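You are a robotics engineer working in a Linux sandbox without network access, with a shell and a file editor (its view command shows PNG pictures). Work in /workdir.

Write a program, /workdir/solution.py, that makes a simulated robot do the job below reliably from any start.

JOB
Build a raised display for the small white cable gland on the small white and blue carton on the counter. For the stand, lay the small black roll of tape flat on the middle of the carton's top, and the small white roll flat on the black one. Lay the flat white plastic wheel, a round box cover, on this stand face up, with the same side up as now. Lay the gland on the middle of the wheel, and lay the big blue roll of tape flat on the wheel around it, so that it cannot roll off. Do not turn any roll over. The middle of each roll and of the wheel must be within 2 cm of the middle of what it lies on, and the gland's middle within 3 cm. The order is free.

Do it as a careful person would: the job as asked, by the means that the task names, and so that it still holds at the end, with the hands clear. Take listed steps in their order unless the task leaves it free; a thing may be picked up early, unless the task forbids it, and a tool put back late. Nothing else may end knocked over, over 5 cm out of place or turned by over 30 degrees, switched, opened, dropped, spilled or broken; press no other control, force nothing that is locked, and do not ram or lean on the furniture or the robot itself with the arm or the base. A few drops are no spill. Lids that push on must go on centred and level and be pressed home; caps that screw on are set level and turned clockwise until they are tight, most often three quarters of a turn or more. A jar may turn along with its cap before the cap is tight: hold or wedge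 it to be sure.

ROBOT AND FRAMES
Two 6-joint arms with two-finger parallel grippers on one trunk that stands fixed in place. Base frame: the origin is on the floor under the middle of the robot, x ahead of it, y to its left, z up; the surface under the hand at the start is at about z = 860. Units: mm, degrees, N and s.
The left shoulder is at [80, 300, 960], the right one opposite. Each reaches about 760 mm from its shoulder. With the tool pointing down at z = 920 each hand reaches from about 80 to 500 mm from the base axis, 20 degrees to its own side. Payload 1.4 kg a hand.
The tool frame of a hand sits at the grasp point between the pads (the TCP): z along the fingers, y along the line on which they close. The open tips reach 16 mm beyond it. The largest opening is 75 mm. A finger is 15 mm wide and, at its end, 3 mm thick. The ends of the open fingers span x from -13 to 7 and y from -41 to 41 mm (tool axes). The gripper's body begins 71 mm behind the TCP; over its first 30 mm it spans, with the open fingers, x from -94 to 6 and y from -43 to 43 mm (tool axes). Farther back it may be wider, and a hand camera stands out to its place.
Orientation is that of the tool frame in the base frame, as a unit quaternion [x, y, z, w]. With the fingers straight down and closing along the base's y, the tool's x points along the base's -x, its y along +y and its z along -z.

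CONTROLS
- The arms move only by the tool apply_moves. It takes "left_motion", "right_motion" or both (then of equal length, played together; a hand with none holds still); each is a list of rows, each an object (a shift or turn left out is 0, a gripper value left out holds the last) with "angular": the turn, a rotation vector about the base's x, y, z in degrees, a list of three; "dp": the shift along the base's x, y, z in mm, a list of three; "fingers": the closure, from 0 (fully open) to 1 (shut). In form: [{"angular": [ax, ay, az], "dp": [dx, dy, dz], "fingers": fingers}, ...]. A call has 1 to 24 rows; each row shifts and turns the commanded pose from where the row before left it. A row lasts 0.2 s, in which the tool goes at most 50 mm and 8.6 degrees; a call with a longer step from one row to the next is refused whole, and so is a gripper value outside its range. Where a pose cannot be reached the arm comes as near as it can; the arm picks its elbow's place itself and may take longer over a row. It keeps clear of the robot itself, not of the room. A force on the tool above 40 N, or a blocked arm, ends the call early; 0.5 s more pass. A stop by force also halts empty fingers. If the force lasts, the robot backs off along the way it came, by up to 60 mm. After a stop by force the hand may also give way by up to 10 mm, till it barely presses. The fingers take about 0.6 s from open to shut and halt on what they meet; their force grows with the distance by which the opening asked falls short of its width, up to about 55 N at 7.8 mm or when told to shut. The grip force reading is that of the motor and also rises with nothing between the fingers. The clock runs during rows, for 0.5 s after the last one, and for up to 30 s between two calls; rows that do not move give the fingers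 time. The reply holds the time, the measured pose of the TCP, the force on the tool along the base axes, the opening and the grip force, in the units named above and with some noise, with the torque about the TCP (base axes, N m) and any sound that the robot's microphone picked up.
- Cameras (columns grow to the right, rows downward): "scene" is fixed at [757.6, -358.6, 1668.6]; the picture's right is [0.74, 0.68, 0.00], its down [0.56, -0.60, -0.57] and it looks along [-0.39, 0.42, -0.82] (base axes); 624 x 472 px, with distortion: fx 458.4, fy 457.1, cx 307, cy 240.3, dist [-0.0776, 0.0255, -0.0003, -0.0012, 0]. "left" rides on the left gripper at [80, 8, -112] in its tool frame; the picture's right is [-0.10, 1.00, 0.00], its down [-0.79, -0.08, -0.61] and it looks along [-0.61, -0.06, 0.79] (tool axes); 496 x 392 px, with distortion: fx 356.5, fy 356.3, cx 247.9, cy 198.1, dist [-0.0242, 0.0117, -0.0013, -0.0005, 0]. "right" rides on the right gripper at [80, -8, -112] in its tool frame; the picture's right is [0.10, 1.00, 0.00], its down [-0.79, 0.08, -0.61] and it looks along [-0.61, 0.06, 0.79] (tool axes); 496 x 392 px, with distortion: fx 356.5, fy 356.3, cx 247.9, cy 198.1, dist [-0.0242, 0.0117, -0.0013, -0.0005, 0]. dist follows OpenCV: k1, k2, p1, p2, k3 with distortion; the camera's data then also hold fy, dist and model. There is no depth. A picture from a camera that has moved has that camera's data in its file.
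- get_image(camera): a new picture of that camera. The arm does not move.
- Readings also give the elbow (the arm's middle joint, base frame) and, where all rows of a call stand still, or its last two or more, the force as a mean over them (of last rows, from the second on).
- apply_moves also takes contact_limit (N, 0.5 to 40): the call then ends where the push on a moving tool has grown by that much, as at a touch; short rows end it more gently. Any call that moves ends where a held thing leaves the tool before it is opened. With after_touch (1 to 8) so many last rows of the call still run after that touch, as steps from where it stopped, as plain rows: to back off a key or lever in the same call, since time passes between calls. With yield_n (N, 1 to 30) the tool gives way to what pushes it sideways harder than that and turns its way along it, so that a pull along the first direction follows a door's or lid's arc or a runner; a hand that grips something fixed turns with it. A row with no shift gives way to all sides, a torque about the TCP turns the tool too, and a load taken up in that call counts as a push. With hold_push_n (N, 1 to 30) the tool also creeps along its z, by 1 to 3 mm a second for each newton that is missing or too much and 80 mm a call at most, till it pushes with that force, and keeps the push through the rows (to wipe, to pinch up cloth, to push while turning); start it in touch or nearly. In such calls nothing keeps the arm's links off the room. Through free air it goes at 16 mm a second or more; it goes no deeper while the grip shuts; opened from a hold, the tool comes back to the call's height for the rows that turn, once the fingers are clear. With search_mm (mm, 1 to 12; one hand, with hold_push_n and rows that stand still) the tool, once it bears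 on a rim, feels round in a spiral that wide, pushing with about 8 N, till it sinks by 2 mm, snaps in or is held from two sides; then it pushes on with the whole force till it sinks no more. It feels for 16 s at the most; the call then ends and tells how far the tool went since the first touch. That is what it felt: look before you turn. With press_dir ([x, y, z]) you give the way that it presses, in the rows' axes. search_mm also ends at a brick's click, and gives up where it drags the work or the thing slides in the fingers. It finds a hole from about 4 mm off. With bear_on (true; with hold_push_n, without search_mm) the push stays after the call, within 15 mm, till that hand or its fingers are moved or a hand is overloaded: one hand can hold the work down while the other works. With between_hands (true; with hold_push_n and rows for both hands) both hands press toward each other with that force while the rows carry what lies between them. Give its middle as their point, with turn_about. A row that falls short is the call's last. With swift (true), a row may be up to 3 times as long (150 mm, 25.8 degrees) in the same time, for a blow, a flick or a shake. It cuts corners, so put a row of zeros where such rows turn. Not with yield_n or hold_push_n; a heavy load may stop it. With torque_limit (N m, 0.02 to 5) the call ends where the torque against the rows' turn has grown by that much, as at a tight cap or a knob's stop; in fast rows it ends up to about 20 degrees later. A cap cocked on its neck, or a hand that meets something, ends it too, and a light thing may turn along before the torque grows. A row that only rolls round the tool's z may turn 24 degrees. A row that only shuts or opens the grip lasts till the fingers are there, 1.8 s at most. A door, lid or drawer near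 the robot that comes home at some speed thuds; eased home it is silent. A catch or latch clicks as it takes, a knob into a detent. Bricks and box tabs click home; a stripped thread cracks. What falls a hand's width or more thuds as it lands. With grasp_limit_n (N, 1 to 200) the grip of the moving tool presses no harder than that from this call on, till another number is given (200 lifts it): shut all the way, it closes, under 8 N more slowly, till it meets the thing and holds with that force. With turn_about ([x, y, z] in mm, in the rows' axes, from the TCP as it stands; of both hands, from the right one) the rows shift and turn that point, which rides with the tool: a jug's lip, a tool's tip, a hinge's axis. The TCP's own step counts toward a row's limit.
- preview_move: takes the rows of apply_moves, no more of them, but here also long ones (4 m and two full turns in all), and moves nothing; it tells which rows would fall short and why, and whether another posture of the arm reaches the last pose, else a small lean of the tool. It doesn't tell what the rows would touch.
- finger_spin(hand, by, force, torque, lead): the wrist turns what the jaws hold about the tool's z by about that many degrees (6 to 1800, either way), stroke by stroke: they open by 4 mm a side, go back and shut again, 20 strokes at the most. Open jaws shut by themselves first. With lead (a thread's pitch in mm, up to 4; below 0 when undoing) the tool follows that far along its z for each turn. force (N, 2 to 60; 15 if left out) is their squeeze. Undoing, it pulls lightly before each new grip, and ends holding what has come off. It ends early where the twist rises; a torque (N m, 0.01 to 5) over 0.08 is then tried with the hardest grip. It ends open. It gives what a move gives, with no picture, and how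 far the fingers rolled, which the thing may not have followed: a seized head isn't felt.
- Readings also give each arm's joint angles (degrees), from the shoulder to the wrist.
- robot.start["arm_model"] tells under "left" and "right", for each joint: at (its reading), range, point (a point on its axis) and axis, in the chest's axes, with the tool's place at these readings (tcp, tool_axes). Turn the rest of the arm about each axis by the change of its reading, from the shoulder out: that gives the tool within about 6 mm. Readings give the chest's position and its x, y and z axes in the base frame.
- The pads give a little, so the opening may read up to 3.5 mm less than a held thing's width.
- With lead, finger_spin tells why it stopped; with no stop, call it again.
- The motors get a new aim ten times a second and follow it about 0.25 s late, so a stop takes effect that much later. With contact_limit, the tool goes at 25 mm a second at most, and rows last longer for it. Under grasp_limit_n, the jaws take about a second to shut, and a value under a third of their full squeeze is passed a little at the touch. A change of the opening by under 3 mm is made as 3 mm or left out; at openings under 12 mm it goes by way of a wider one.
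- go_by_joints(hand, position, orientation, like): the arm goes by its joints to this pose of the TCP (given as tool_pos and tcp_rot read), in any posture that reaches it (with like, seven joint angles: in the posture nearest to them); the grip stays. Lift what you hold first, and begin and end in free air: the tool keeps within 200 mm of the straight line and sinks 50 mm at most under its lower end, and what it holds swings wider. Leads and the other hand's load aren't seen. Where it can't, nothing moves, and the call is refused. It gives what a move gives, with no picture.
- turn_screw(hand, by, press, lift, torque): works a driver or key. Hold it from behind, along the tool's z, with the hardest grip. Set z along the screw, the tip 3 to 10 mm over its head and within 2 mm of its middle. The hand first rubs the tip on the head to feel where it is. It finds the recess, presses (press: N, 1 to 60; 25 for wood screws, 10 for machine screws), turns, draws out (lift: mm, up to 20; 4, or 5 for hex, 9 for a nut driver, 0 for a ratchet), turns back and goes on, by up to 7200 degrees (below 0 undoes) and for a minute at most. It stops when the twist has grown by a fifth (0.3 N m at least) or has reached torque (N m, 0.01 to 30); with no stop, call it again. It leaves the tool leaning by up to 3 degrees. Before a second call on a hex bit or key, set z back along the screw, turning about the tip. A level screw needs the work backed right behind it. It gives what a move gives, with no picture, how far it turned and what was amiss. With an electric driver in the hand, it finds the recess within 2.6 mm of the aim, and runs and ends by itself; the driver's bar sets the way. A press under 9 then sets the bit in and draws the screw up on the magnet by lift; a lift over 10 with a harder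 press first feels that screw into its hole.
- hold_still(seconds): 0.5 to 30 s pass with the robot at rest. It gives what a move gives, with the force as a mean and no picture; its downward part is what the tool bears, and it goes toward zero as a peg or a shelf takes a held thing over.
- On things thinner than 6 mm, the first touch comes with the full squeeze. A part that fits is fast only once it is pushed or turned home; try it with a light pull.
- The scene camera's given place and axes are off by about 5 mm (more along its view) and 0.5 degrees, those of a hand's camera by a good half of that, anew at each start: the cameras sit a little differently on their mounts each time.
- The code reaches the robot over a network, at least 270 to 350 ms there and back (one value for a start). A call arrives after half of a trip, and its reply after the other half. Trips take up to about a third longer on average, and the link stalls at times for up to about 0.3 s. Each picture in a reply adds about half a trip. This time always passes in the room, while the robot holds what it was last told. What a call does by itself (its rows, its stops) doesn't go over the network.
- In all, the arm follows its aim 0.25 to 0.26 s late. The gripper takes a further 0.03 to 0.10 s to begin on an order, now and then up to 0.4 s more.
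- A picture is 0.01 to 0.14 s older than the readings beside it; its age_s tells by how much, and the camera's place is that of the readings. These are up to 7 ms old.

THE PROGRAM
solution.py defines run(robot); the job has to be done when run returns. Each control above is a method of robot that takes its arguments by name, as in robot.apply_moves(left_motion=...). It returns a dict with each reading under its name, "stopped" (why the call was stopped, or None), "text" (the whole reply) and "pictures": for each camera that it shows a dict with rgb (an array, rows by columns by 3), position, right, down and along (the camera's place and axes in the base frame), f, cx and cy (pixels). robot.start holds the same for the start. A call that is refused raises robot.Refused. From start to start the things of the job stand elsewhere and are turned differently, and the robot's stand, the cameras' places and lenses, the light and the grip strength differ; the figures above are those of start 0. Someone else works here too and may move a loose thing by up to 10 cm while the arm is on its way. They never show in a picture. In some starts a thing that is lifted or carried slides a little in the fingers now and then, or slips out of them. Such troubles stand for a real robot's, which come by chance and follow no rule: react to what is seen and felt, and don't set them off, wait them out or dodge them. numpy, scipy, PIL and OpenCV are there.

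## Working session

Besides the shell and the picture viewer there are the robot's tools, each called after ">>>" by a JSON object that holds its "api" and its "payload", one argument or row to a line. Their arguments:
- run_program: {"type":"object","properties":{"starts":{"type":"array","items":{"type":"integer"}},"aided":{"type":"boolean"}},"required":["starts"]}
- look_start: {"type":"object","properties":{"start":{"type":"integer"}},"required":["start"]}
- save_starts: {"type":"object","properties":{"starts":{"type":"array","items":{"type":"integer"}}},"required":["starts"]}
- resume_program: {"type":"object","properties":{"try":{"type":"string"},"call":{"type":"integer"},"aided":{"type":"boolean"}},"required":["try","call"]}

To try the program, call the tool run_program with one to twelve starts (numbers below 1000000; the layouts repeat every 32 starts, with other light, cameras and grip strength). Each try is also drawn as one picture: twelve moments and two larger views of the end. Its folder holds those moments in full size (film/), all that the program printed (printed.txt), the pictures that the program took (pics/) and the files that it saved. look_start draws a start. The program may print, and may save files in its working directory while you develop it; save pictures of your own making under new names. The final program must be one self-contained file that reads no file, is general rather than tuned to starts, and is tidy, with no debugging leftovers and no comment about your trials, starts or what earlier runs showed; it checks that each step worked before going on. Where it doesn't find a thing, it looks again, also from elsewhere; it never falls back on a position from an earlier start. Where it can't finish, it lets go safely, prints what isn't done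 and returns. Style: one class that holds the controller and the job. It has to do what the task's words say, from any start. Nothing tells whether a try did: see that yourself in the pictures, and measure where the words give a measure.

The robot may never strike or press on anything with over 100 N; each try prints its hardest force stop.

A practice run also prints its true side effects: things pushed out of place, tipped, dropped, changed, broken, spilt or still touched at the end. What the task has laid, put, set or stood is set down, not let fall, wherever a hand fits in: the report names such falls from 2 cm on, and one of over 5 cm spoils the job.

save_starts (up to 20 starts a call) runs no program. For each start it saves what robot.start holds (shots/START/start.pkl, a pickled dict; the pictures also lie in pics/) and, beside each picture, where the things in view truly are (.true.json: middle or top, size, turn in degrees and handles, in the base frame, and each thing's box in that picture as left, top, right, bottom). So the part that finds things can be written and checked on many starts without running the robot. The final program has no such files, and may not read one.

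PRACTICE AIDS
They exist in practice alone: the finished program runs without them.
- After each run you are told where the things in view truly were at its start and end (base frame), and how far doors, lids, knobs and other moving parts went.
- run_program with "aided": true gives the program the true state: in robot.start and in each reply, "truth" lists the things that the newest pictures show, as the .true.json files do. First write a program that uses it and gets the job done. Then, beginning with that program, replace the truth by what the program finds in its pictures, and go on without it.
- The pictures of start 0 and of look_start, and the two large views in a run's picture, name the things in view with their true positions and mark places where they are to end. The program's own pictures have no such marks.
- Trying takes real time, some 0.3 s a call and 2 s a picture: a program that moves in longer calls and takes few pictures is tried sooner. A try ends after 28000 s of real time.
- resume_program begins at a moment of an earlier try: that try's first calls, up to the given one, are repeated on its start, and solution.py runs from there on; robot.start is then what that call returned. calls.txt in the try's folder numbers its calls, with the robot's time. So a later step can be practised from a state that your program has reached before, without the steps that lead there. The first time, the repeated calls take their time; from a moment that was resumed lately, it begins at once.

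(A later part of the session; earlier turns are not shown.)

```bash
cd /workdir; mkdir -p dev viz; cat > dev/summ.py <<'E'
import json,pickle,numpy as np,cv2,sys
for s in range(32):
    t=json.load(open(f'shots/{s}/pics/000_scene.true.json'))['things']
    d=pickle.load(open(f'shots/{s}/start.pkl','rb'))
    c=d['pictures']['scene']
    print(s,'cam',c['position'],c['along'],c['f'],c['rgb'].shape,'L',d['left_tool_pos'],'R',d['right_tool_pos'],d['chest position'])
    for x in t:
        if 'button' in x['name']: continue
        print('    ',x['name'],x['centre'],x.get('size'),x.get('yaw'),x.get('tilt'),x.get('foot_top_z'))
E
python3 dev/summ.py
```

```text
0 cam [ 757.6 -358.6 1668.6] [-0.3865  0.4208 -0.8207] 458.4 (472, 624, 3) L [395.5, 299.3, 888.7] R [398.4, -300.1, 884.9] [-0.1, -0.1, 960.3]
     insulating tape [471.0, 24.0, 869.0] [62.0, 62.0, 19.0] -74.0 0 [860.0, 879.0]
     network plug box [624.0, 101.0, 890.0] [110.0, 70.0, 60.0] 54.0 0 [860.0, 920.0]
     insulating tape [523.0, 299.0, 869.0] [62.0, 62.0, 19.0] 131.0 0 [860.0, 879.0]
     white junction box cover [470.0, -120.0, 863.0] [116.0, 116.0, 7.0] -90.0 0 [860.0, 867.0]
     cable gland [618.0, 200.0, 870.0] [19.0, 19.0, 44.0] -91.0 92 [859.0, 880.0]
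     masking tape [659.0, -71.0, 872.0] [112.0, 112.0, 25.0] 176.0 0 [860.0, 885.0]
     gland nut [588.0, 201.0, 868.0] [16.0, 16.0, 15.0] -91.0 92 [860.0, 877.0]
1 cam [ 681.4 -792.1 1885.1] [-0.1715  0.6308 -0.7568] 593.3 (472, 624, 3) L [398.5, 300.8, 885.3] R [396.6, -302.2, 884.6] [-0.0, 0.1, 960.2]
     insulating tape [619.0, 119.0, 869.0] [62.0, 62.0, 19.0] -112.0 0 [860.0, 879.0]
     network plug box [676.0, -4.0, 890.0] [110.0, 70.0, 60.0] 166.0 0 [860.0, 920.0]
     insulating tape [514.0, 247.0, 869.0] [62.0, 62.0, 19.0] -42.0 0 [860.0, 879.0]
     white junction box cover [520.0, -120.0, 863.0] [116.0, 116.0, 7.0] -90.0 0 [860.0, 867.0]
     cable gland [668.0, 200.0, 870.0] [19.0, 19.0, 44.0] -91.0 92 [859.0, 880.0]
     masking tape [680.0, -218.0, 872.0] [112.0, 112.0, 25.0] 92.0 0 [860.0, 885.0]
2 cam [ 706.   522.6 1575.8] [-0.3514 -0.5951 -0.7227] 554.9 (472, 624, 3) L [398.2, 298.9, 886.6] R [398.9, -300.5, 884.9] [-0.1, 0.0, 959.8]
     insulating tape [474.0, 46.0, 869.0] [62.0, 62.0, 19.0] -146.0 0 [860.0, 879.0]
     network plug box [581.0, 24.0, 890.0] [110.0, 70.0, 60.0] -85.0 0 [860.0, 920.0]
     insulating tape [455.0, 187.0, 869.0] [62.0, 62.0, 19.0] 12.0 0 [860.0, 879.0]
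     white junction box cover [420.0, -120.0, 863.0] [116.0, 116.0, 7.0] -90.0 0 [860.0, 867.0]
     cable gland [568.0, 200.0, 870.0] [19.0, 19.0, 44.0] -91.0 92 [859.0, 880.0]
     masking tape [581.0, -168.0, 872.0] [112.0, 112.0, 25.0] -153.0 0 [860.0, 885.0]
     gland nut [538.0, 201.0, 868.0] [16.0, 16.0, 15.0] -91.0 92 [860.0, 877.0]
     remote control [555.0, -406.0, 871.0] [50.0, 150.0, 22.0] -92.0 0 [860.0, 882.0]
     left cupboard left door [372.0, 343.0, 448.0] None None None None
3 cam [ 321.8 -692.2 2033.8] [ 0.1238  0.567  -0.8144] 593.3 (472, 624, 3) L [397.8, 302.2, 886.7] R [397.9, -300.9, 885.3] [0.1, 0.1, 959.8]
     insulating tape [529.0, 107.0, 869.0] [62.0, 62.0, 19.0] 126.0 0 [860.0, 879.0]
     network plug box [626.0, -6.0, 890.0] [110.0, 70.0, 60.0] -167.0 0 [860.0, 920.0]
     insulating tape [441.0, 287.0, 869.0] [62.0, 62.0, 19.0] 130.0 0 [860.0, 879.0]
     white junction box cover [420.0, -70.0, 863.0] [116.0, 116.0, 7.0] -90.0 0 [860.0, 867.0]
     cable gland [568.0, 250.0, 870.0] [19.0, 19.0, 44.0] -91.0 92 [859.0, 880.0]
     masking tape [665.0, -239.0, 872.0] [112.0, 112.0, 25.0] 171.0 0 [860.0, 885.0]
     gland nut [538.0, 251.0, 868.0] [16.0, 16.0, 15.0] -91.0 92 [860.0, 877.0]
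     remote control [555.0, -356.0, 871.0] [50.0, 150.0, 22.0] -92.0 0 [860.0, 882.0]
4 cam [ 558.2 -641.6 1561.5] [-0.1241  0.6957 -0.7076] 508.3 (472, 624, 3) L [397.6, 300.0, 886.0] R [397.0, -303.1, 885.3] [0.0, -0.0, 960.0]
     insulating tape [538.0, 39.0, 869.0] [62.0, 62.0, 19.0] 107.0 0 [860.0, 879.0]
     network plug box [658.0, 7.0, 890.0] [110.0, 70.0, 60.0] 133.0 0 [860.0, 920.0]
     insulating tape [543.0, 160.0, 869.0] [62.0, 62.0, 19.0] 78.0 0 [860.0, 879.0]
     white junction box cover [470.0, -70.0, 863.0] [116.0, 116.0, 7.0] -90.0 0 [860.0, 867.0]
     cable gland [618.0, 250.0, 870.0] [19.0, 19.0, 44.0] -91.0 92 [859.0, 880.0]
     masking tape [653.0, -215.0, 872.0] [112.0, 112.0, 25.0] -98.0 0 [860.0, 885.0]
5 cam [ 601.6 -842.8 1834.9] [-0.0871  0.6862 -0.7222] 593.3 (472, 624, 3) L [397.8, 300.3, 885.8] R [397.4, -301.4, 885.0] [-0.1, -0.0, 960.0]
     insulating tape [568.0, 118.0, 869.0] [62.0, 62.0, 19.0] -32.0 0 [860.0, 879.0]
     network plug box [689.0, 45.0, 890.0] [110.0, 70.0, 60.0] -29.0 0 [860.0, 920.0]
     insulating tape [454.0, 205.0, 869.0] [62.0, 62.0, 19.0] 36.0 0 [860.0, 879.0]
     white junction box cover [470.0, -120.0, 863.0] [116.0, 116.0, 7.0] -90.0 0 [860.0, 867.0]
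     cable gland [618.0, 200.0, 870.0] [19.0, 19.0, 44.0] -91.0 92 [859.0, 880.0]
     masking tape [620.0, -229.0, 872.0] [112.0, 112.0, 25.0] 83.0 0 [860.0, 885.0]
6 cam [ 579.9 -493.2 1681.1] [-0.2102  0.5311 -0.8208] 442.9 (472, 624, 3) L [399.3, 299.6, 886.4] R [397.7, -302.6, 885.1] [-0.0, -0.0, 959.9]
     insulating tape [435.0, 122.0, 869.0] [62.0, 62.0, 19.0] 2.0 0 [860.0, 879.0]
     network plug box [577.0, 100.0, 890.0] [110.0, 70.0, 60.0] 38.0 0 [860.0, 920.0]
     insulating tape [453.0, 279.0, 869.0] [62.0, 62.0, 19.0] -118.0 0 [860.0, 879.0]
     white junction box cover [420.0, -70.0, 863.0] [116.0, 116.0, 7.0] -90.0 0 [860.0, 867.0]
     cable gland [568.0, 250.0, 870.0] [19.0, 19.0, 44.0] -91.0 92 [859.0, 880.0]
     masking tape [646.0, -177.0, 872.0] [112.0, 112.0, 25.0] 169.0 0 [860.0, 885.0]
7 cam [ 703.7  582.4 1539.9] [-0.288  -0.6545 -0.699 ] 523.8 (472, 624, 3) L [396.6, 300.1, 885.5] R [394.6, -299.4, 884.9] [-0.1, -0.1, 960.2]
     insulating tape [541.0, 101.0, 869.0] [62.0, 62.0, 19.0] 124.0 0 [860.0, 879.0]
     network plug box [693.0, 77.0, 890.0] [110.0, 70.0, 60.0] 34.0 0 [860.0, 920.0]
     insulating tape [526.0, 225.0, 869.0] [62.0, 62.0, 19.0] -67.0 0 [860.0, 879.0]
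     white junction box cover [470.0, -70.0, 863.0] [116.0, 116.0, 7.0] -90.0 0 [860.0, 867.0]
     cable gland [618.0, 250.0, 870.0] [19.0, 19.0, 44.0] -91.0 92 [859.0, 880.0]
     masking tape [659.0, -182.0, 872.0] [112.0, 112.0, 25.0] 5.0 0 [860.0, 885.0]
     gland nut [588.0, 251.0, 868.0] [16.0, 16.0, 15.0] -91.0 92 [860.0, 877.0]
     remote control [605.0, -356.0, 871.0] [50.0, 150.0, 22.0] -92.0 0 [860.0, 882.0]
     left cupboard left door [421.0, 393.0, 448.0] None None None None
8 cam [ 704.3 -714.4 1428.9] [-0.2686  0.7613 -0.5901] 503.3 (472, 624, 3) L [399.7, 303.0, 893.9] R [307.4, -302.4, 884.6] [0.1, -0.1, 960.1]
     insulating tape [453.0, -33.0, 869.0] [62.0, 62.0, 19.0] -171.0 0 [860.0, 879.0]
     network plug box [642.0, -59.0, 890.0] [110.0, 70.0, 60.0] -139.0 0 [860.0, 920.0]
     insulating tape [449.0, 78.0, 869.0] [62.0, 62.0, 19.0] -77.0 0 [860.0, 879.0]
     white junction box cover [420.0, -270.0, 863.0] [116.0, 116.0, 7.0] -90.0 0 [860.0, 867.0]
     cable gland [568.0, 50.0, 870.0] [19.0, 19.0, 44.0] -91.0 92 [859.0, 880.0]
     masking tape [582.0, -277.0, 872.0] [112.0, 112.0, 25.0] 5.0 0 [860.0, 885.0]
     gland nut [538.0, 51.0, 868.0] [16.0, 16.0, 15.0] -91.0 92 [860.0, 877.0]
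     left cupboard right door [372.0, -264.0, 448.0] None None None None
9 cam [ 171.1 -432.7 1734.3] [ 0.3543  0.4375 -0.8265] 524.5 (472, 624, 3) L [398.0, 298.5, 885.7] R [397.6, -302.9, 885.4] [-0.1, 0.0, 960.0]
     insulating tape [436.0, 62.0, 869.0] [62.0, 62.0, 19.0] -13.0 0 [860.0, 879.0]
     network plug box [577.0, 35.0, 890.0] [110.0, 70.0, 60.0] -133.0 0 [860.0, 920.0]
     insulating tape [512.0, 231.0, 869.0] [62.0, 62.0, 19.0] 171.0 0 [860.0, 879.0]
     white junction box cover [470.0, -120.0, 863.0] [116.0, 116.0, 7.0] -90.0 0 [860.0, 867.0]
     cable gland [618.0, 200.0, 870.0] [19.0, 19.0, 44.0] -91.0 92 [859.0, 880.0]
     masking tape [733.0, -221.0, 872.0] [112.0, 112.0, 25.0] -22.0 0 [860.0, 885.0]
10 cam [ 745.7  474.6 1714.7] [-0.2919 -0.5243 -0.8   ] 562.4 (472, 624, 3) L [398.2, 299.1, 886.6] R [399.0, -303.0, 885.6] [0.1, -0.2, 959.9]
     insulating tape [464.0, 17.0, 869.0] [62.0, 62.0, 19.0] -32.0 0 [860.0, 879.0]
     network plug box [587.0, 80.0, 890.0] [110.0, 70.0, 60.0] 74.0 0 [860.0, 920.0]
     insulating tape [483.0, 171.0, 869.0] [62.0, 62.0, 19.0] -52.0 0 [860.0, 879.0]
     white junction box cover [470.0, -120.0, 863.0] [116.0, 116.0, 7.0] -90.0 0 [860.0, 867.0]
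     cable gland [618.0, 200.0, 870.0] [19.0, 19.0, 44.0] -91.0 92 [859.0, 880.0]
     masking tape [686.0, -266.0, 872.0] [112.0, 112.0, 25.0] 150.0 0 [860.0, 885.0]
     gland nut [588.0, 201.0, 868.0] [16.0, 16.0, 15.0] -91.0 92 [860.0, 877.0]
     remote control [605.0, -406.0, 871.0] [50.0, 150.0, 22.0] -92.0 0 [860.0, 882.0]
     left cupboard left door [422.0, 342.0, 448.0] None None None None
11 cam [ 626.5 -495.7 1655.9] [-0.24    0.552  -0.7986] 436.9 (472, 624, 3) L [396.6, 303.0, 886.2] R [397.8, -302.5, 885.2] [0.1, -0.1, 959.9]
     insulating tape [489.0, 57.0, 869.0] [62.0, 62.0, 19.0] 3.0 0 [860.0, 879.0]
     network plug box [633.0, 23.0, 890.0] [110.0, 70.0, 60.0] 37.0 0 [860.0, 920.0]
     insulating tape [449.0, 295.0, 869.0] [62.0, 62.0, 19.0] 58.0 0 [860.0, 879.0]
     white junction box cover [470.0, -120.0, 863.0] [116.0, 116.0, 7.0] -90.0 0 [860.0, 867.0]
     cable gland [618.0, 200.0, 870.0] [19.0, 19.0, 44.0] -91.0 92 [859.0, 880.0]
     masking tape [648.0, -149.0, 872.0] [112.0, 112.0, 25.0] -38.0 0 [860.0, 885.0]
12 cam [ 576.9  707.7 1513.4] [-0.0959 -0.8046 -0.586 ] 580.7 (472, 624, 3) L [396.1, 300.4, 885.2] R [398.2, -299.1, 884.7] [-0.1, 0.1, 959.9]
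     insulating tape [536.0, 76.0, 869.0] [62.0, 62.0, 19.0] 102.0 0 [860.0, 879.0]
     network plug box [668.0, 39.0, 890.0] [110.0, 70.0, 60.0] -155.0 0 [860.0, 920.0]
     insulating tape [542.0, 180.0, 869.0] [62.0, 62.0, 19.0] -9.0 0 [860.0, 879.0]
     white junction box cover [520.0, -120.0, 863.0] [116.0, 116.0, 7.0] -90.0 0 [860.0, 867.0]
     cable gland [668.0, 200.0, 870.0] [19.0, 19.0, 44.0] -91.0 92 [859.0, 880.0]
     masking tape [705.0, -265.0, 872.0] [112.0, 112.0, 25.0] -47.0 0 [860.0, 885.0]
     gland nut [638.0, 201.0, 868.0] [16.0, 16.0, 15.0] -91.0 92 [860.0, 877.0]
     remote control [655.0, -406.0, 871.0] [50.0, 150.0, 22.0] -92.0 0 [860.0, 882.0]
     left cupboard left door [472.0, 342.0, 448.0] None None None None
13 cam [ 424.9 -482.9 1702.7] [ 0.0435  0.5867 -0.8086] 552.0 (472, 624, 3) L [396.3, 300.9, 885.5] R [394.1, -299.4, 885.2] [-0.0, -0.0, 960.1]
     insulating tape [427.0, 125.0, 869.0] [62.0, 62.0, 19.0] 127.0 0 [860.0, 879.0]
     network plug box [572.0, 138.0, 890.0] [110.0, 70.0, 60.0] 148.0 0 [860.0, 920.0]
     insulating tape [432.0, 231.0, 869.0] [62.0, 62.0, 19.0] -99.0 0 [860.0, 879.0]
     white junction box cover [470.0, -70.0, 863.0] [116.0, 116.0, 7.0] -90.0 0 [860.0, 867.0]
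     cable gland [618.0, 250.0, 870.0] [19.0, 19.0, 44.0] -91.0 92 [859.0, 880.0]
     masking tape [670.0, -158.0, 872.0] [112.0, 112.0, 25.0] 158.0 0 [860.0, 885.0]
     gland nut [588.0, 251.0, 868.0] [16.0, 16.0, 15.0] -91.0 92 [860.0, 877.0]
     left cupboard left door [421.0, 393.0, 448.0] None None None None
14 cam [ 649.  -611.3 1705.4] [-0.2011  0.5524 -0.809 ] 420.7 (472, 624, 3) L [397.7, 300.9, 886.4] R [398.3, -299.8, 885.3] [-0.0, 0.1, 959.9]
     insulating tape [426.0, 86.0, 869.0] [62.0, 62.0, 19.0] 27.0 0 [860.0, 879.0]
     network plug box [651.0, 47.0, 890.0] [110.0, 70.0, 60.0] 54.0 0 [860.0, 920.0]
     insulating tape [443.0, 246.0, 869.0] [62.0, 62.0, 19.0] -43.0 0 [860.0, 879.0]
     white junction box cover [470.0, -120.0, 863.0] [116.0, 116.0, 7.0] -90.0 0 [860.0, 867.0]
     cable gland [618.0, 200.0, 870.0] [19.0, 19.0, 44.0] -91.0 92 [859.0, 880.0]
     masking tape [701.0, -279.0, 872.0] [112.0, 112.0, 25.0] -138.0 0 [860.0, 885.0]
     gland nut [588.0, 201.0, 868.0] [16.0, 16.0, 15.0] -91.0 92 [860.0, 877.0]
15 cam [ 651.2 -612.7 1615.8] [-0.2459  0.6033 -0.7586] 434.4 (472, 624, 3) L [394.1, 299.5, 890.6] R [397.7, -299.8, 885.1] [-0.0, -0.1, 959.9]
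     insulating tape [470.0, 72.0, 869.0] [62.0, 62.0, 19.0] -75.0 0 [860.0, 879.0]
     network plug box [606.0, 3.0, 890.0] [110.0, 70.0, 60.0] 15.0 0 [860.0, 920.0]
     insulating tape [537.0, 264.0, 869.0] [62.0, 62.0, 19.0] 73.0 0 [860.0, 879.0]
     white junction box cover [470.0, -120.0, 863.0] [116.0, 116.0, 7.0] -90.0 0 [860.0, 867.0]
     cable gland [618.0, 200.0, 870.0] [19.0, 19.0, 44.0] -91.0 92 [859.0, 880.0]
     masking tape [616.0, -262.0, 872.0] [112.0, 112.0, 25.0] 160.0 0 [860.0, 885.0]
16 cam [ 691.9 -602.9 1628.7] [-0.3054  0.5633 -0.7677] 452.7 (472, 624, 3) L [399.0, 299.3, 886.7] R [397.4, -302.9, 885.5] [0.1, -0.0, 960.0]
     insulating tape [373.0, 42.0, 869.0] [62.0, 62.0, 19.0] 126.0 0 [860.0, 879.0]
     network plug box [564.0, 14.0, 890.0] [110.0, 70.0, 60.0] 6.0 0 [860.0, 920.0]
     insulating tape [403.0, 153.0, 869.0] [62.0, 62.0, 19.0] -44.0 0 [860.0, 879.0]
     white junction box cover [420.0, -120.0, 863.0] [116.0, 116.0, 7.0] -90.0 0 [860.0, 867.0]
     cable gland [568.0, 200.0, 870.0] [19.0, 19.0, 44.0] -91.0 92 [859.0, 880.0]
     masking tape [664.0, -215.0, 872.0] [112.0, 112.0, 25.0] -33.0 0 [860.0, 885.0]
     gland nut [538.0, 201.0, 868.0] [16.0, 16.0, 15.0] -91.0 92 [860.0, 877.0]
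17 cam [ 587.7 -784.9 1917.5] [-0.146   0.6245 -0.7673] 593.3 (472, 624, 3) L [398.1, 302.7, 886.8] R [394.9, -301.0, 885.7] [-0.0, 0.0, 960.0]
     insulating tape [412.0, 170.0, 869.0] [62.0, 62.0, 19.0] -173.0 0 [860.0, 879.0]
     network plug box [525.0, 120.0, 890.0] [110.0, 70.0, 60.0] -79.0 0 [860.0, 920.0]
     insulating tape [453.0, 300.0, 869.0] [62.0, 62.0, 19.0] 167.0 0 [860.0, 879.0]
     white junction box cover [420.0, -70.0, 863.0] [116.0, 116.0, 7.0] -90.0 0 [860.0, 867.0]
     cable gland [568.0, 250.0, 870.0] [19.0, 19.0, 44.0] -91.0 92 [859.0, 880.0]
     masking tape [574.0, -219.0, 872.0] [112.0, 112.0, 25.0] -149.0 0 [860.0, 885.0]
     gland nut [538.0, 251.0, 868.0] [16.0, 16.0, 15.0] -91.0 92 [860.0, 877.0]
18 cam [ 679.3 -587.3 1588.9] [-0.2535  0.6319 -0.7325] 430.9 (472, 624, 3) L [396.7, 302.9, 886.3] R [397.2, -302.8, 885.1] [0.0, 0.0, 959.8]
     insulating tape [485.0, 132.0, 869.0] [62.0, 62.0, 19.0] -49.0 0 [860.0, 879.0]
     network plug box [670.0, 17.0, 890.0] [110.0, 70.0, 60.0] 19.0 0 [860.0, 920.0]
     insulating tape [498.0, 305.0, 869.0] [62.0, 62.0, 19.0] 150.0 0 [860.0, 879.0]
     white junction box cover [470.0, -70.0, 863.0] [116.0, 116.0, 7.0] -90.0 0 [860.0, 867.0]
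     cable gland [618.0, 250.0, 870.0] [19.0, 19.0, 44.0] -91.0 92 [859.0, 880.0]
     masking tape [619.0, -218.0, 872.0] [112.0, 112.0, 25.0] 56.0 0 [860.0, 885.0]
19 cam [ 714.5  603.1 1562.4] [-0.2143 -0.6997 -0.6816] 574.2 (472, 624, 3) L [398.2, 299.6, 886.2] R [397.5, -299.8, 884.9] [-0.2, 0.0, 960.1]
     insulating tape [563.0, 18.0, 869.0] [62.0, 62.0, 19.0] -67.0 0 [860.0, 879.0]
     network plug box [686.0, -88.0, 890.0] [110.0, 70.0, 60.0] 4.0 0 [860.0, 920.0]
     insulating tape [541.0, 212.0, 869.0] [62.0, 62.0, 19.0] 22.0 0 [860.0, 879.0]
     white junction box cover [470.0, -170.0, 863.0] [116.0, 116.0, 7.0] -90.0 0 [860.0, 867.0]
     cable gland [618.0, 150.0, 870.0] [19.0, 19.0, 44.0] -91.0 92 [859.0, 880.0]
     masking tape [692.0, -202.0, 872.0] [112.0, 112.0, 25.0] -89.0 0 [860.0, 885.0]
     gland nut [588.0, 151.0, 868.0] [16.0, 16.0, 15.0] -91.0 92 [860.0, 877.0]
     remote control [605.0, -456.0, 871.0] [50.0, 150.0, 22.0] -92.0 0 [860.0, 882.0]
     left cupboard left door [422.0, 292.0, 448.0] None None None None
20 cam [ 624.3 -775.5 1545.8] [-0.1712  0.7291 -0.6627] 456.0 (472, 624, 3) L [396.9, 299.9, 886.5] R [397.9, -302.6, 885.5] [-0.1, -0.2, 960.1]
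     insulating tape [429.0, 6.0, 869.0] [62.0, 62.0, 19.0] -162.0 0 [860.0, 879.0]
     network plug box [622.0, -32.0, 890.0] [110.0, 70.0, 60.0] 23.0 0 [860.0, 920.0]
     insulating tape [432.0, 198.0, 869.0] [62.0, 62.0, 19.0] 69.0 0 [860.0, 879.0]
     white junction box cover [420.0, -170.0, 863.0] [116.0, 116.0, 7.0] -90.0 0 [860.0, 867.0]
     cable gland [568.0, 150.0, 870.0] [19.0, 19.0, 44.0] -91.0 92 [859.0, 880.0]
     masking tape [668.0, -338.0, 872.0] [112.0, 112.0, 25.0] -87.0 0 [860.0, 885.0]
     gland nut [538.0, 151.0, 868.0] [16.0, 16.0, 15.0] -91.0 92 [860.0, 877.0]
21 cam [ 113.9 -445.6 1678.7] [ 0.4646  0.5161 -0.7195] 541.3 (472, 624, 3) L [392.7, 300.0, 890.8] R [396.5, -301.6, 884.4] [-0.0, 0.1, 960.1]
     insulating tape [601.0, 6.0, 869.0] [62.0, 62.0, 19.0] 46.0 0 [860.0, 879.0]
     network plug box [698.0, 104.0, 890.0] [110.0, 70.0, 60.0] -88.0 0 [860.0, 920.0]
     insulating tape [478.0, 177.0, 869.0] [62.0, 62.0, 19.0] 81.0 0 [860.0, 879.0]
     white junction box cover [520.0, -120.0, 863.0] [116.0, 116.0, 7.0] -90.0 0 [860.0, 867.0]
     cable gland [668.0, 200.0, 870.0] [19.0, 19.0, 44.0] -91.0 92 [859.0, 880.0]
     masking tape [707.0, -252.0, 872.0] [112.0, 112.0, 25.0] 7.0 0 [860.0, 885.0]
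22 cam [ 652.3 -802.9 1867. ] [-0.1519  0.6519 -0.743 ] 593.3 (472, 624, 3) L [397.1, 299.8, 884.7] R [398.3, -302.8, 884.7] [0.1, 0.2, 959.9]
     insulating tape [489.0, 53.0, 869.0] [62.0, 62.0, 19.0] -82.0 0 [860.0, 879.0]
     network plug box [614.0, 12.0, 890.0] [110.0, 70.0, 60.0] -91.0 0 [860.0, 920.0]
     insulating tape [437.0, 182.0, 869.0] [62.0, 62.0, 19.0] 147.0 0 [860.0, 879.0]
     white junction box cover [470.0, -120.0, 863.0] [116.0, 116.0, 7.0] -90.0 0 [860.0, 867.0]
     cable gland [618.0, 200.0, 870.0] [19.0, 19.0, 44.0] -91.0 92 [859.0, 880.0]
     masking tape [648.0, -159.0, 872.0] [112.0, 112.0, 25.0] 48.0 0 [860.0, 885.0]
23 cam [ 738.  -473.1 1588. ] [-0.345   0.5352 -0.7711] 480.2 (472, 624, 3) L [399.1, 300.0, 887.0] R [397.7, -299.9, 885.4] [0.1, -0.0, 960.0]
     insulating tape [433.0, 24.0, 869.0] [62.0, 62.0, 19.0] -117.0 0 [860.0, 879.0]
     network plug box [636.0, 116.0, 890.0] [110.0, 70.0, 60.0] 35.0 0 [860.0, 920.0]
     insulating tape [485.0, 159.0, 869.0] [62.0, 62.0, 19.0] 36.0 0 [860.0, 879.0]
     white junction box cover [470.0, -120.0, 863.0] [116.0, 116.0, 7.0] -90.0 0 [860.0, 867.0]
     cable gland [618.0, 200.0, 870.0] [19.0, 19.0, 44.0] -91.0 92 [859.0, 880.0]
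     masking tape [619.0, -154.0, 872.0] [112.0, 112.0, 25.0] -85.0 0 [860.0, 885.0]
     gland nut [588.0, 201.0, 868.0] [16.0, 16.0, 15.0] -91.0 92 [860.0, 877.0]
     remote control [605.0, -406.0, 871.0] [50.0, 150.0, 22.0] -92.0 0 [860.0, 882.0]
     left cupboard left door [422.0, 342.0, 448.0] None None None None
24 cam [ 146.3 -621.7 1614. ] [ 0.3215  0.6445 -0.6937] 520.1 (472, 624, 3) L [303.4, 302.6, 888.0] R [397.2, -303.2, 885.2] [0.1, 0.1, 960.1]
     insulating tape [439.0, 101.0, 869.0] [62.0, 62.0, 19.0] -118.0 0 [860.0, 879.0]
     network plug box [568.0, 28.0, 890.0] [110.0, 70.0, 60.0] -81.0 0 [860.0, 920.0]
     insulating tape [382.0, 247.0, 869.0] [62.0, 62.0, 19.0] 165.0 0 [860.0, 879.0]
     white junction box cover [420.0, -170.0, 863.0] [116.0, 116.0, 7.0] -90.0 0 [860.0, 867.0]
     cable gland [568.0, 150.0, 870.0] [19.0, 19.0, 44.0] -91.0 92 [859.0, 880.0]
     masking tape [678.0, -248.0, 872.0] [112.0, 112.0, 25.0] 168.0 0 [860.0, 885.0]
25 cam [ 619.7 -464.  1653.8] [-0.2406  0.5447 -0.8034] 459.1 (472, 624, 3) L [398.3, 302.9, 885.9] R [397.0, -299.6, 884.8] [0.1, -0.1, 960.0]
     insulating tape [527.0, 191.0, 869.0] [62.0, 62.0, 19.0] 173.0 0 [860.0, 879.0]
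     network plug box [603.0, 72.0, 890.0] [110.0, 70.0, 60.0] 49.0 0 [860.0, 920.0]
     insulating tape [487.0, 293.0, 869.0] [62.0, 62.0, 19.0] -81.0 0 [860.0, 879.0]
     white junction box cover [420.0, 30.0, 863.0] [116.0, 116.0, 7.0] -90.0 0 [860.0, 867.0]
     cable gland [568.0, 350.0, 870.0] [19.0, 19.0, 44.0] -91.0 92 [859.0, 880.0]
     masking tape [592.0, -128.0, 872.0] [112.0, 112.0, 25.0] -54.0 0 [860.0, 885.0]
26 cam [ 742.4 -567.  1570.3] [-0.2709  0.6004 -0.7524] 500.4 (472, 624, 3) L [397.5, 300.4, 886.0] R [397.8, -300.4, 884.8] [0.2, 0.1, 959.9]
     insulating tape [525.0, 59.0, 869.0] [62.0, 62.0, 19.0] 165.0 0 [860.0, 879.0]
     network plug box [719.0, 44.0, 890.0] [110.0, 70.0, 60.0] 96.0 0 [860.0, 920.0]
     insulating tape [623.0, 142.0, 869.0] [62.0, 62.0, 19.0] 88.0 0 [860.0, 879.0]
     white junction box cover [520.0, -120.0, 863.0] [116.0, 116.0, 7.0] -90.0 0 [860.0, 867.0]
     cable gland [668.0, 200.0, 870.0] [19.0, 19.0, 44.0] -91.0 92 [859.0, 880.0]
     masking tape [687.0, -190.0, 872.0] [112.0, 112.0, 25.0] -19.0 0 [860.0, 885.0]
27 cam [  84.7  420.9 1713.5] [ 0.4161 -0.5581 -0.7179] 564.5 (472, 624, 3) L [399.0, 297.9, 886.9] R [398.2, -302.4, 885.5] [-0.0, -0.1, 960.0]
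     insulating tape [556.0, -20.0, 869.0] [62.0, 62.0, 19.0] -55.0 0 [860.0, 879.0]
     network plug box [656.0, -72.0, 890.0] [110.0, 70.0, 60.0] 97.0 0 [860.0, 920.0]
     insulating tape [431.0, 94.0, 869.0] [62.0, 62.0, 19.0] -106.0 0 [860.0, 879.0]
     white junction box cover [470.0, -170.0, 863.0] [116.0, 116.0, 7.0] -90.0 0 [860.0, 867.0]
     cable gland [618.0, 150.0, 870.0] [19.0, 19.0, 44.0] -91.0 92 [859.0, 880.0]
     masking tape [693.0, -333.0, 872.0] [112.0, 112.0, 25.0] -136.0 0 [860.0, 885.0]
     gland nut [588.0, 151.0, 868.0] [16.0, 16.0, 15.0] -91.0 92 [860.0, 877.0]
     remote control [605.0, -456.0, 871.0] [50.0, 150.0, 22.0] -92.0 0 [860.0, 882.0]
     left cupboard left door [422.0, 292.0, 448.0] None None None None
28 cam [ 666.1 -439.4 1708.9] [-0.2983  0.4324 -0.8509] 422.9 (472, 624, 3) L [397.2, 299.6, 886.7] R [397.7, -299.2, 885.4] [-0.1, -0.1, 959.8]
     insulating tape [379.0, 10.0, 869.0] [62.0, 62.0, 19.0] 87.0 0 [860.0, 879.0]
     network plug box [601.0, 9.0, 890.0] [110.0, 70.0, 60.0] -163.0 0 [860.0, 920.0]
     insulating tape [494.0, 261.0, 869.0] [62.0, 62.0, 19.0] -76.0 0 [860.0, 879.0]
     white junction box cover [420.0, -120.0, 863.0] [116.0, 116.0, 7.0] -90.0 0 [860.0, 867.0]
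     cable gland [568.0, 200.0, 870.0] [19.0, 19.0, 44.0] -91.0 92 [859.0, 880.0]
     masking tape [645.0, -171.0, 872.0] [112.0, 112.0, 25.0] 27.0 0 [860.0, 885.0]
     gland nut [538.0, 201.0, 868.0] [16.0, 16.0, 15.0] -91.0 92 [860.0, 877.0]
29 cam [ 814.6  644.2 1542. ] [-0.3592 -0.6848 -0.6341] 561.1 (472, 624, 3) L [397.6, 299.7, 886.2] R [397.3, -302.5, 885.4] [0.1, 0.3, 959.9]
     insulating tape [421.0, 59.0, 869.0] [62.0, 62.0, 19.0] 21.0 0 [860.0, 879.0]
     network plug box [624.0, -60.0, 890.0] [110.0, 70.0, 60.0] -18.0 0 [860.0, 920.0]
     insulating tape [521.0, 285.0, 869.0] [62.0, 62.0, 19.0] -16.0 0 [860.0, 879.0]
     white junction box cover [470.0, -120.0, 863.0] [116.0, 116.0, 7.0] -90.0 0 [860.0, 867.0]
     cable gland [618.0, 200.0, 870.0] [19.0, 19.0, 44.0] -91.0 92 [859.0, 880.0]
     masking tape [668.0, -279.0, 872.0] [112.0, 112.0, 25.0] 43.0 0 [860.0, 885.0]
     gland nut [588.0, 201.0, 868.0] [16.0, 16.0, 15.0] -91.0 92 [860.0, 877.0]
     remote control [605.0, -406.0, 871.0] [50.0, 150.0, 22.0] -92.0 0 [860.0, 882.0]
     left cupboard left door [422.0, 342.0, 448.0] None None None None
30 cam [ 689.   961.5 1725.6] [-0.1853 -0.7795 -0.5983] 593.3 (472, 624, 3) L [398.5, 299.9, 886.0] R [399.6, -301.8, 885.5] [-0.0, -0.1, 960.0]
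     insulating tape [421.0, -13.0, 869.0] [62.0, 62.0, 19.0] 33.0 0 [860.0, 879.0]
     network plug box [681.0, -35.0, 890.0] [110.0, 70.0, 60.0] 134.0 0 [860.0, 920.0]
     insulating tape [477.0, 248.0, 869.0] [62.0, 62.0, 19.0] 114.0 0 [860.0, 879.0]
     white junction box cover [470.0, -170.0, 863.0] [116.0, 116.0, 7.0] -90.0 0 [860.0, 867.0]
     cable gland [618.0, 150.0, 870.0] [19.0, 19.0, 44.0] -91.0 92 [859.0, 880.0]
     masking tape [645.0, -231.0, 872.0] [112.0, 112.0, 25.0] -106.0 0 [860.0, 885.0]
     gland nut [588.0, 151.0, 868.0] [16.0, 16.0, 15.0] -91.0 92 [860.0, 877.0]
     remote control [605.0, -456.0, 871.0] [50.0, 150.0, 22.0] -92.0 0 [860.0, 882.0]
     left cupboard left door [422.0, 292.0, 448.0] None None None None
31 cam [ 143.3 -418.8 1627.3] [ 0.3471  0.602  -0.7191] 591.9 (472, 624, 3) L [398.0, 301.2, 886.3] R [399.0, -300.3, 885.5] [-0.0, 0.1, 959.8]
     insulating tape [452.0, 184.0, 869.0] [62.0, 62.0, 19.0] -86.0 0 [860.0, 879.0]
     network plug box [605.0, 97.0, 890.0] [110.0, 70.0, 60.0] 146.0 0 [860.0, 920.0]
     insulating tape [446.0, 324.0, 869.0] [62.0, 62.0, 19.0] -107.0 0 [860.0, 879.0]
     white junction box cover [420.0, -70.0, 863.0] [116.0, 116.0, 7.0] -90.0 0 [860.0, 867.0]
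     cable gland [568.0, 250.0, 870.0] [19.0, 19.0, 44.0] -91.0 92 [859.0, 880.0]
     masking tape [636.0, -61.0, 872.0] [112.0, 112.0, 25.0] -85.0 0 [860.0, 885.0]
     gland nut [538.0, 251.0, 868.0] [16.0, 16.0, 15.0] -91.0 92 [860.0, 877.0]
     remote control [555.0, -356.0, 871.0] [50.0, 150.0, 22.0] -92.0 0 [860.0, 882.0]
     left cupboard left door [372.0, 392.0, 448.0] None None None None
     small recorder [825.0, 158.0, 883.0] [264.0, 200.0, 46.0] -88.0 0 [860.0, 906.0]
```

```bash
cd /workdir; cat > dev/mont.py <<'E'
import cv2,numpy as np,pickle
for g in range(8):
    ims=[]
    for s in range(g*4,g*4+4):
        d=pickle.load(open(f'shots/{s}/start.pkl','rb'))
        im=d['pictures']['scene']['rgb'][:,:,::-1].copy()
        im=cv2.resize(im,(936,708),interpolation=cv2.INTER_CUBIC)
        cv2.putText(im,str(s),(10,30),0,1,(0,255,255),2)
        ims.append(im)
    cv2.imwrite(f'viz/m{g}.png',np.vstack([np.hstack(ims[:2]),np.hstack(ims[2:])]))
E
python3 dev/mont.py
```

```text
(no output)
```

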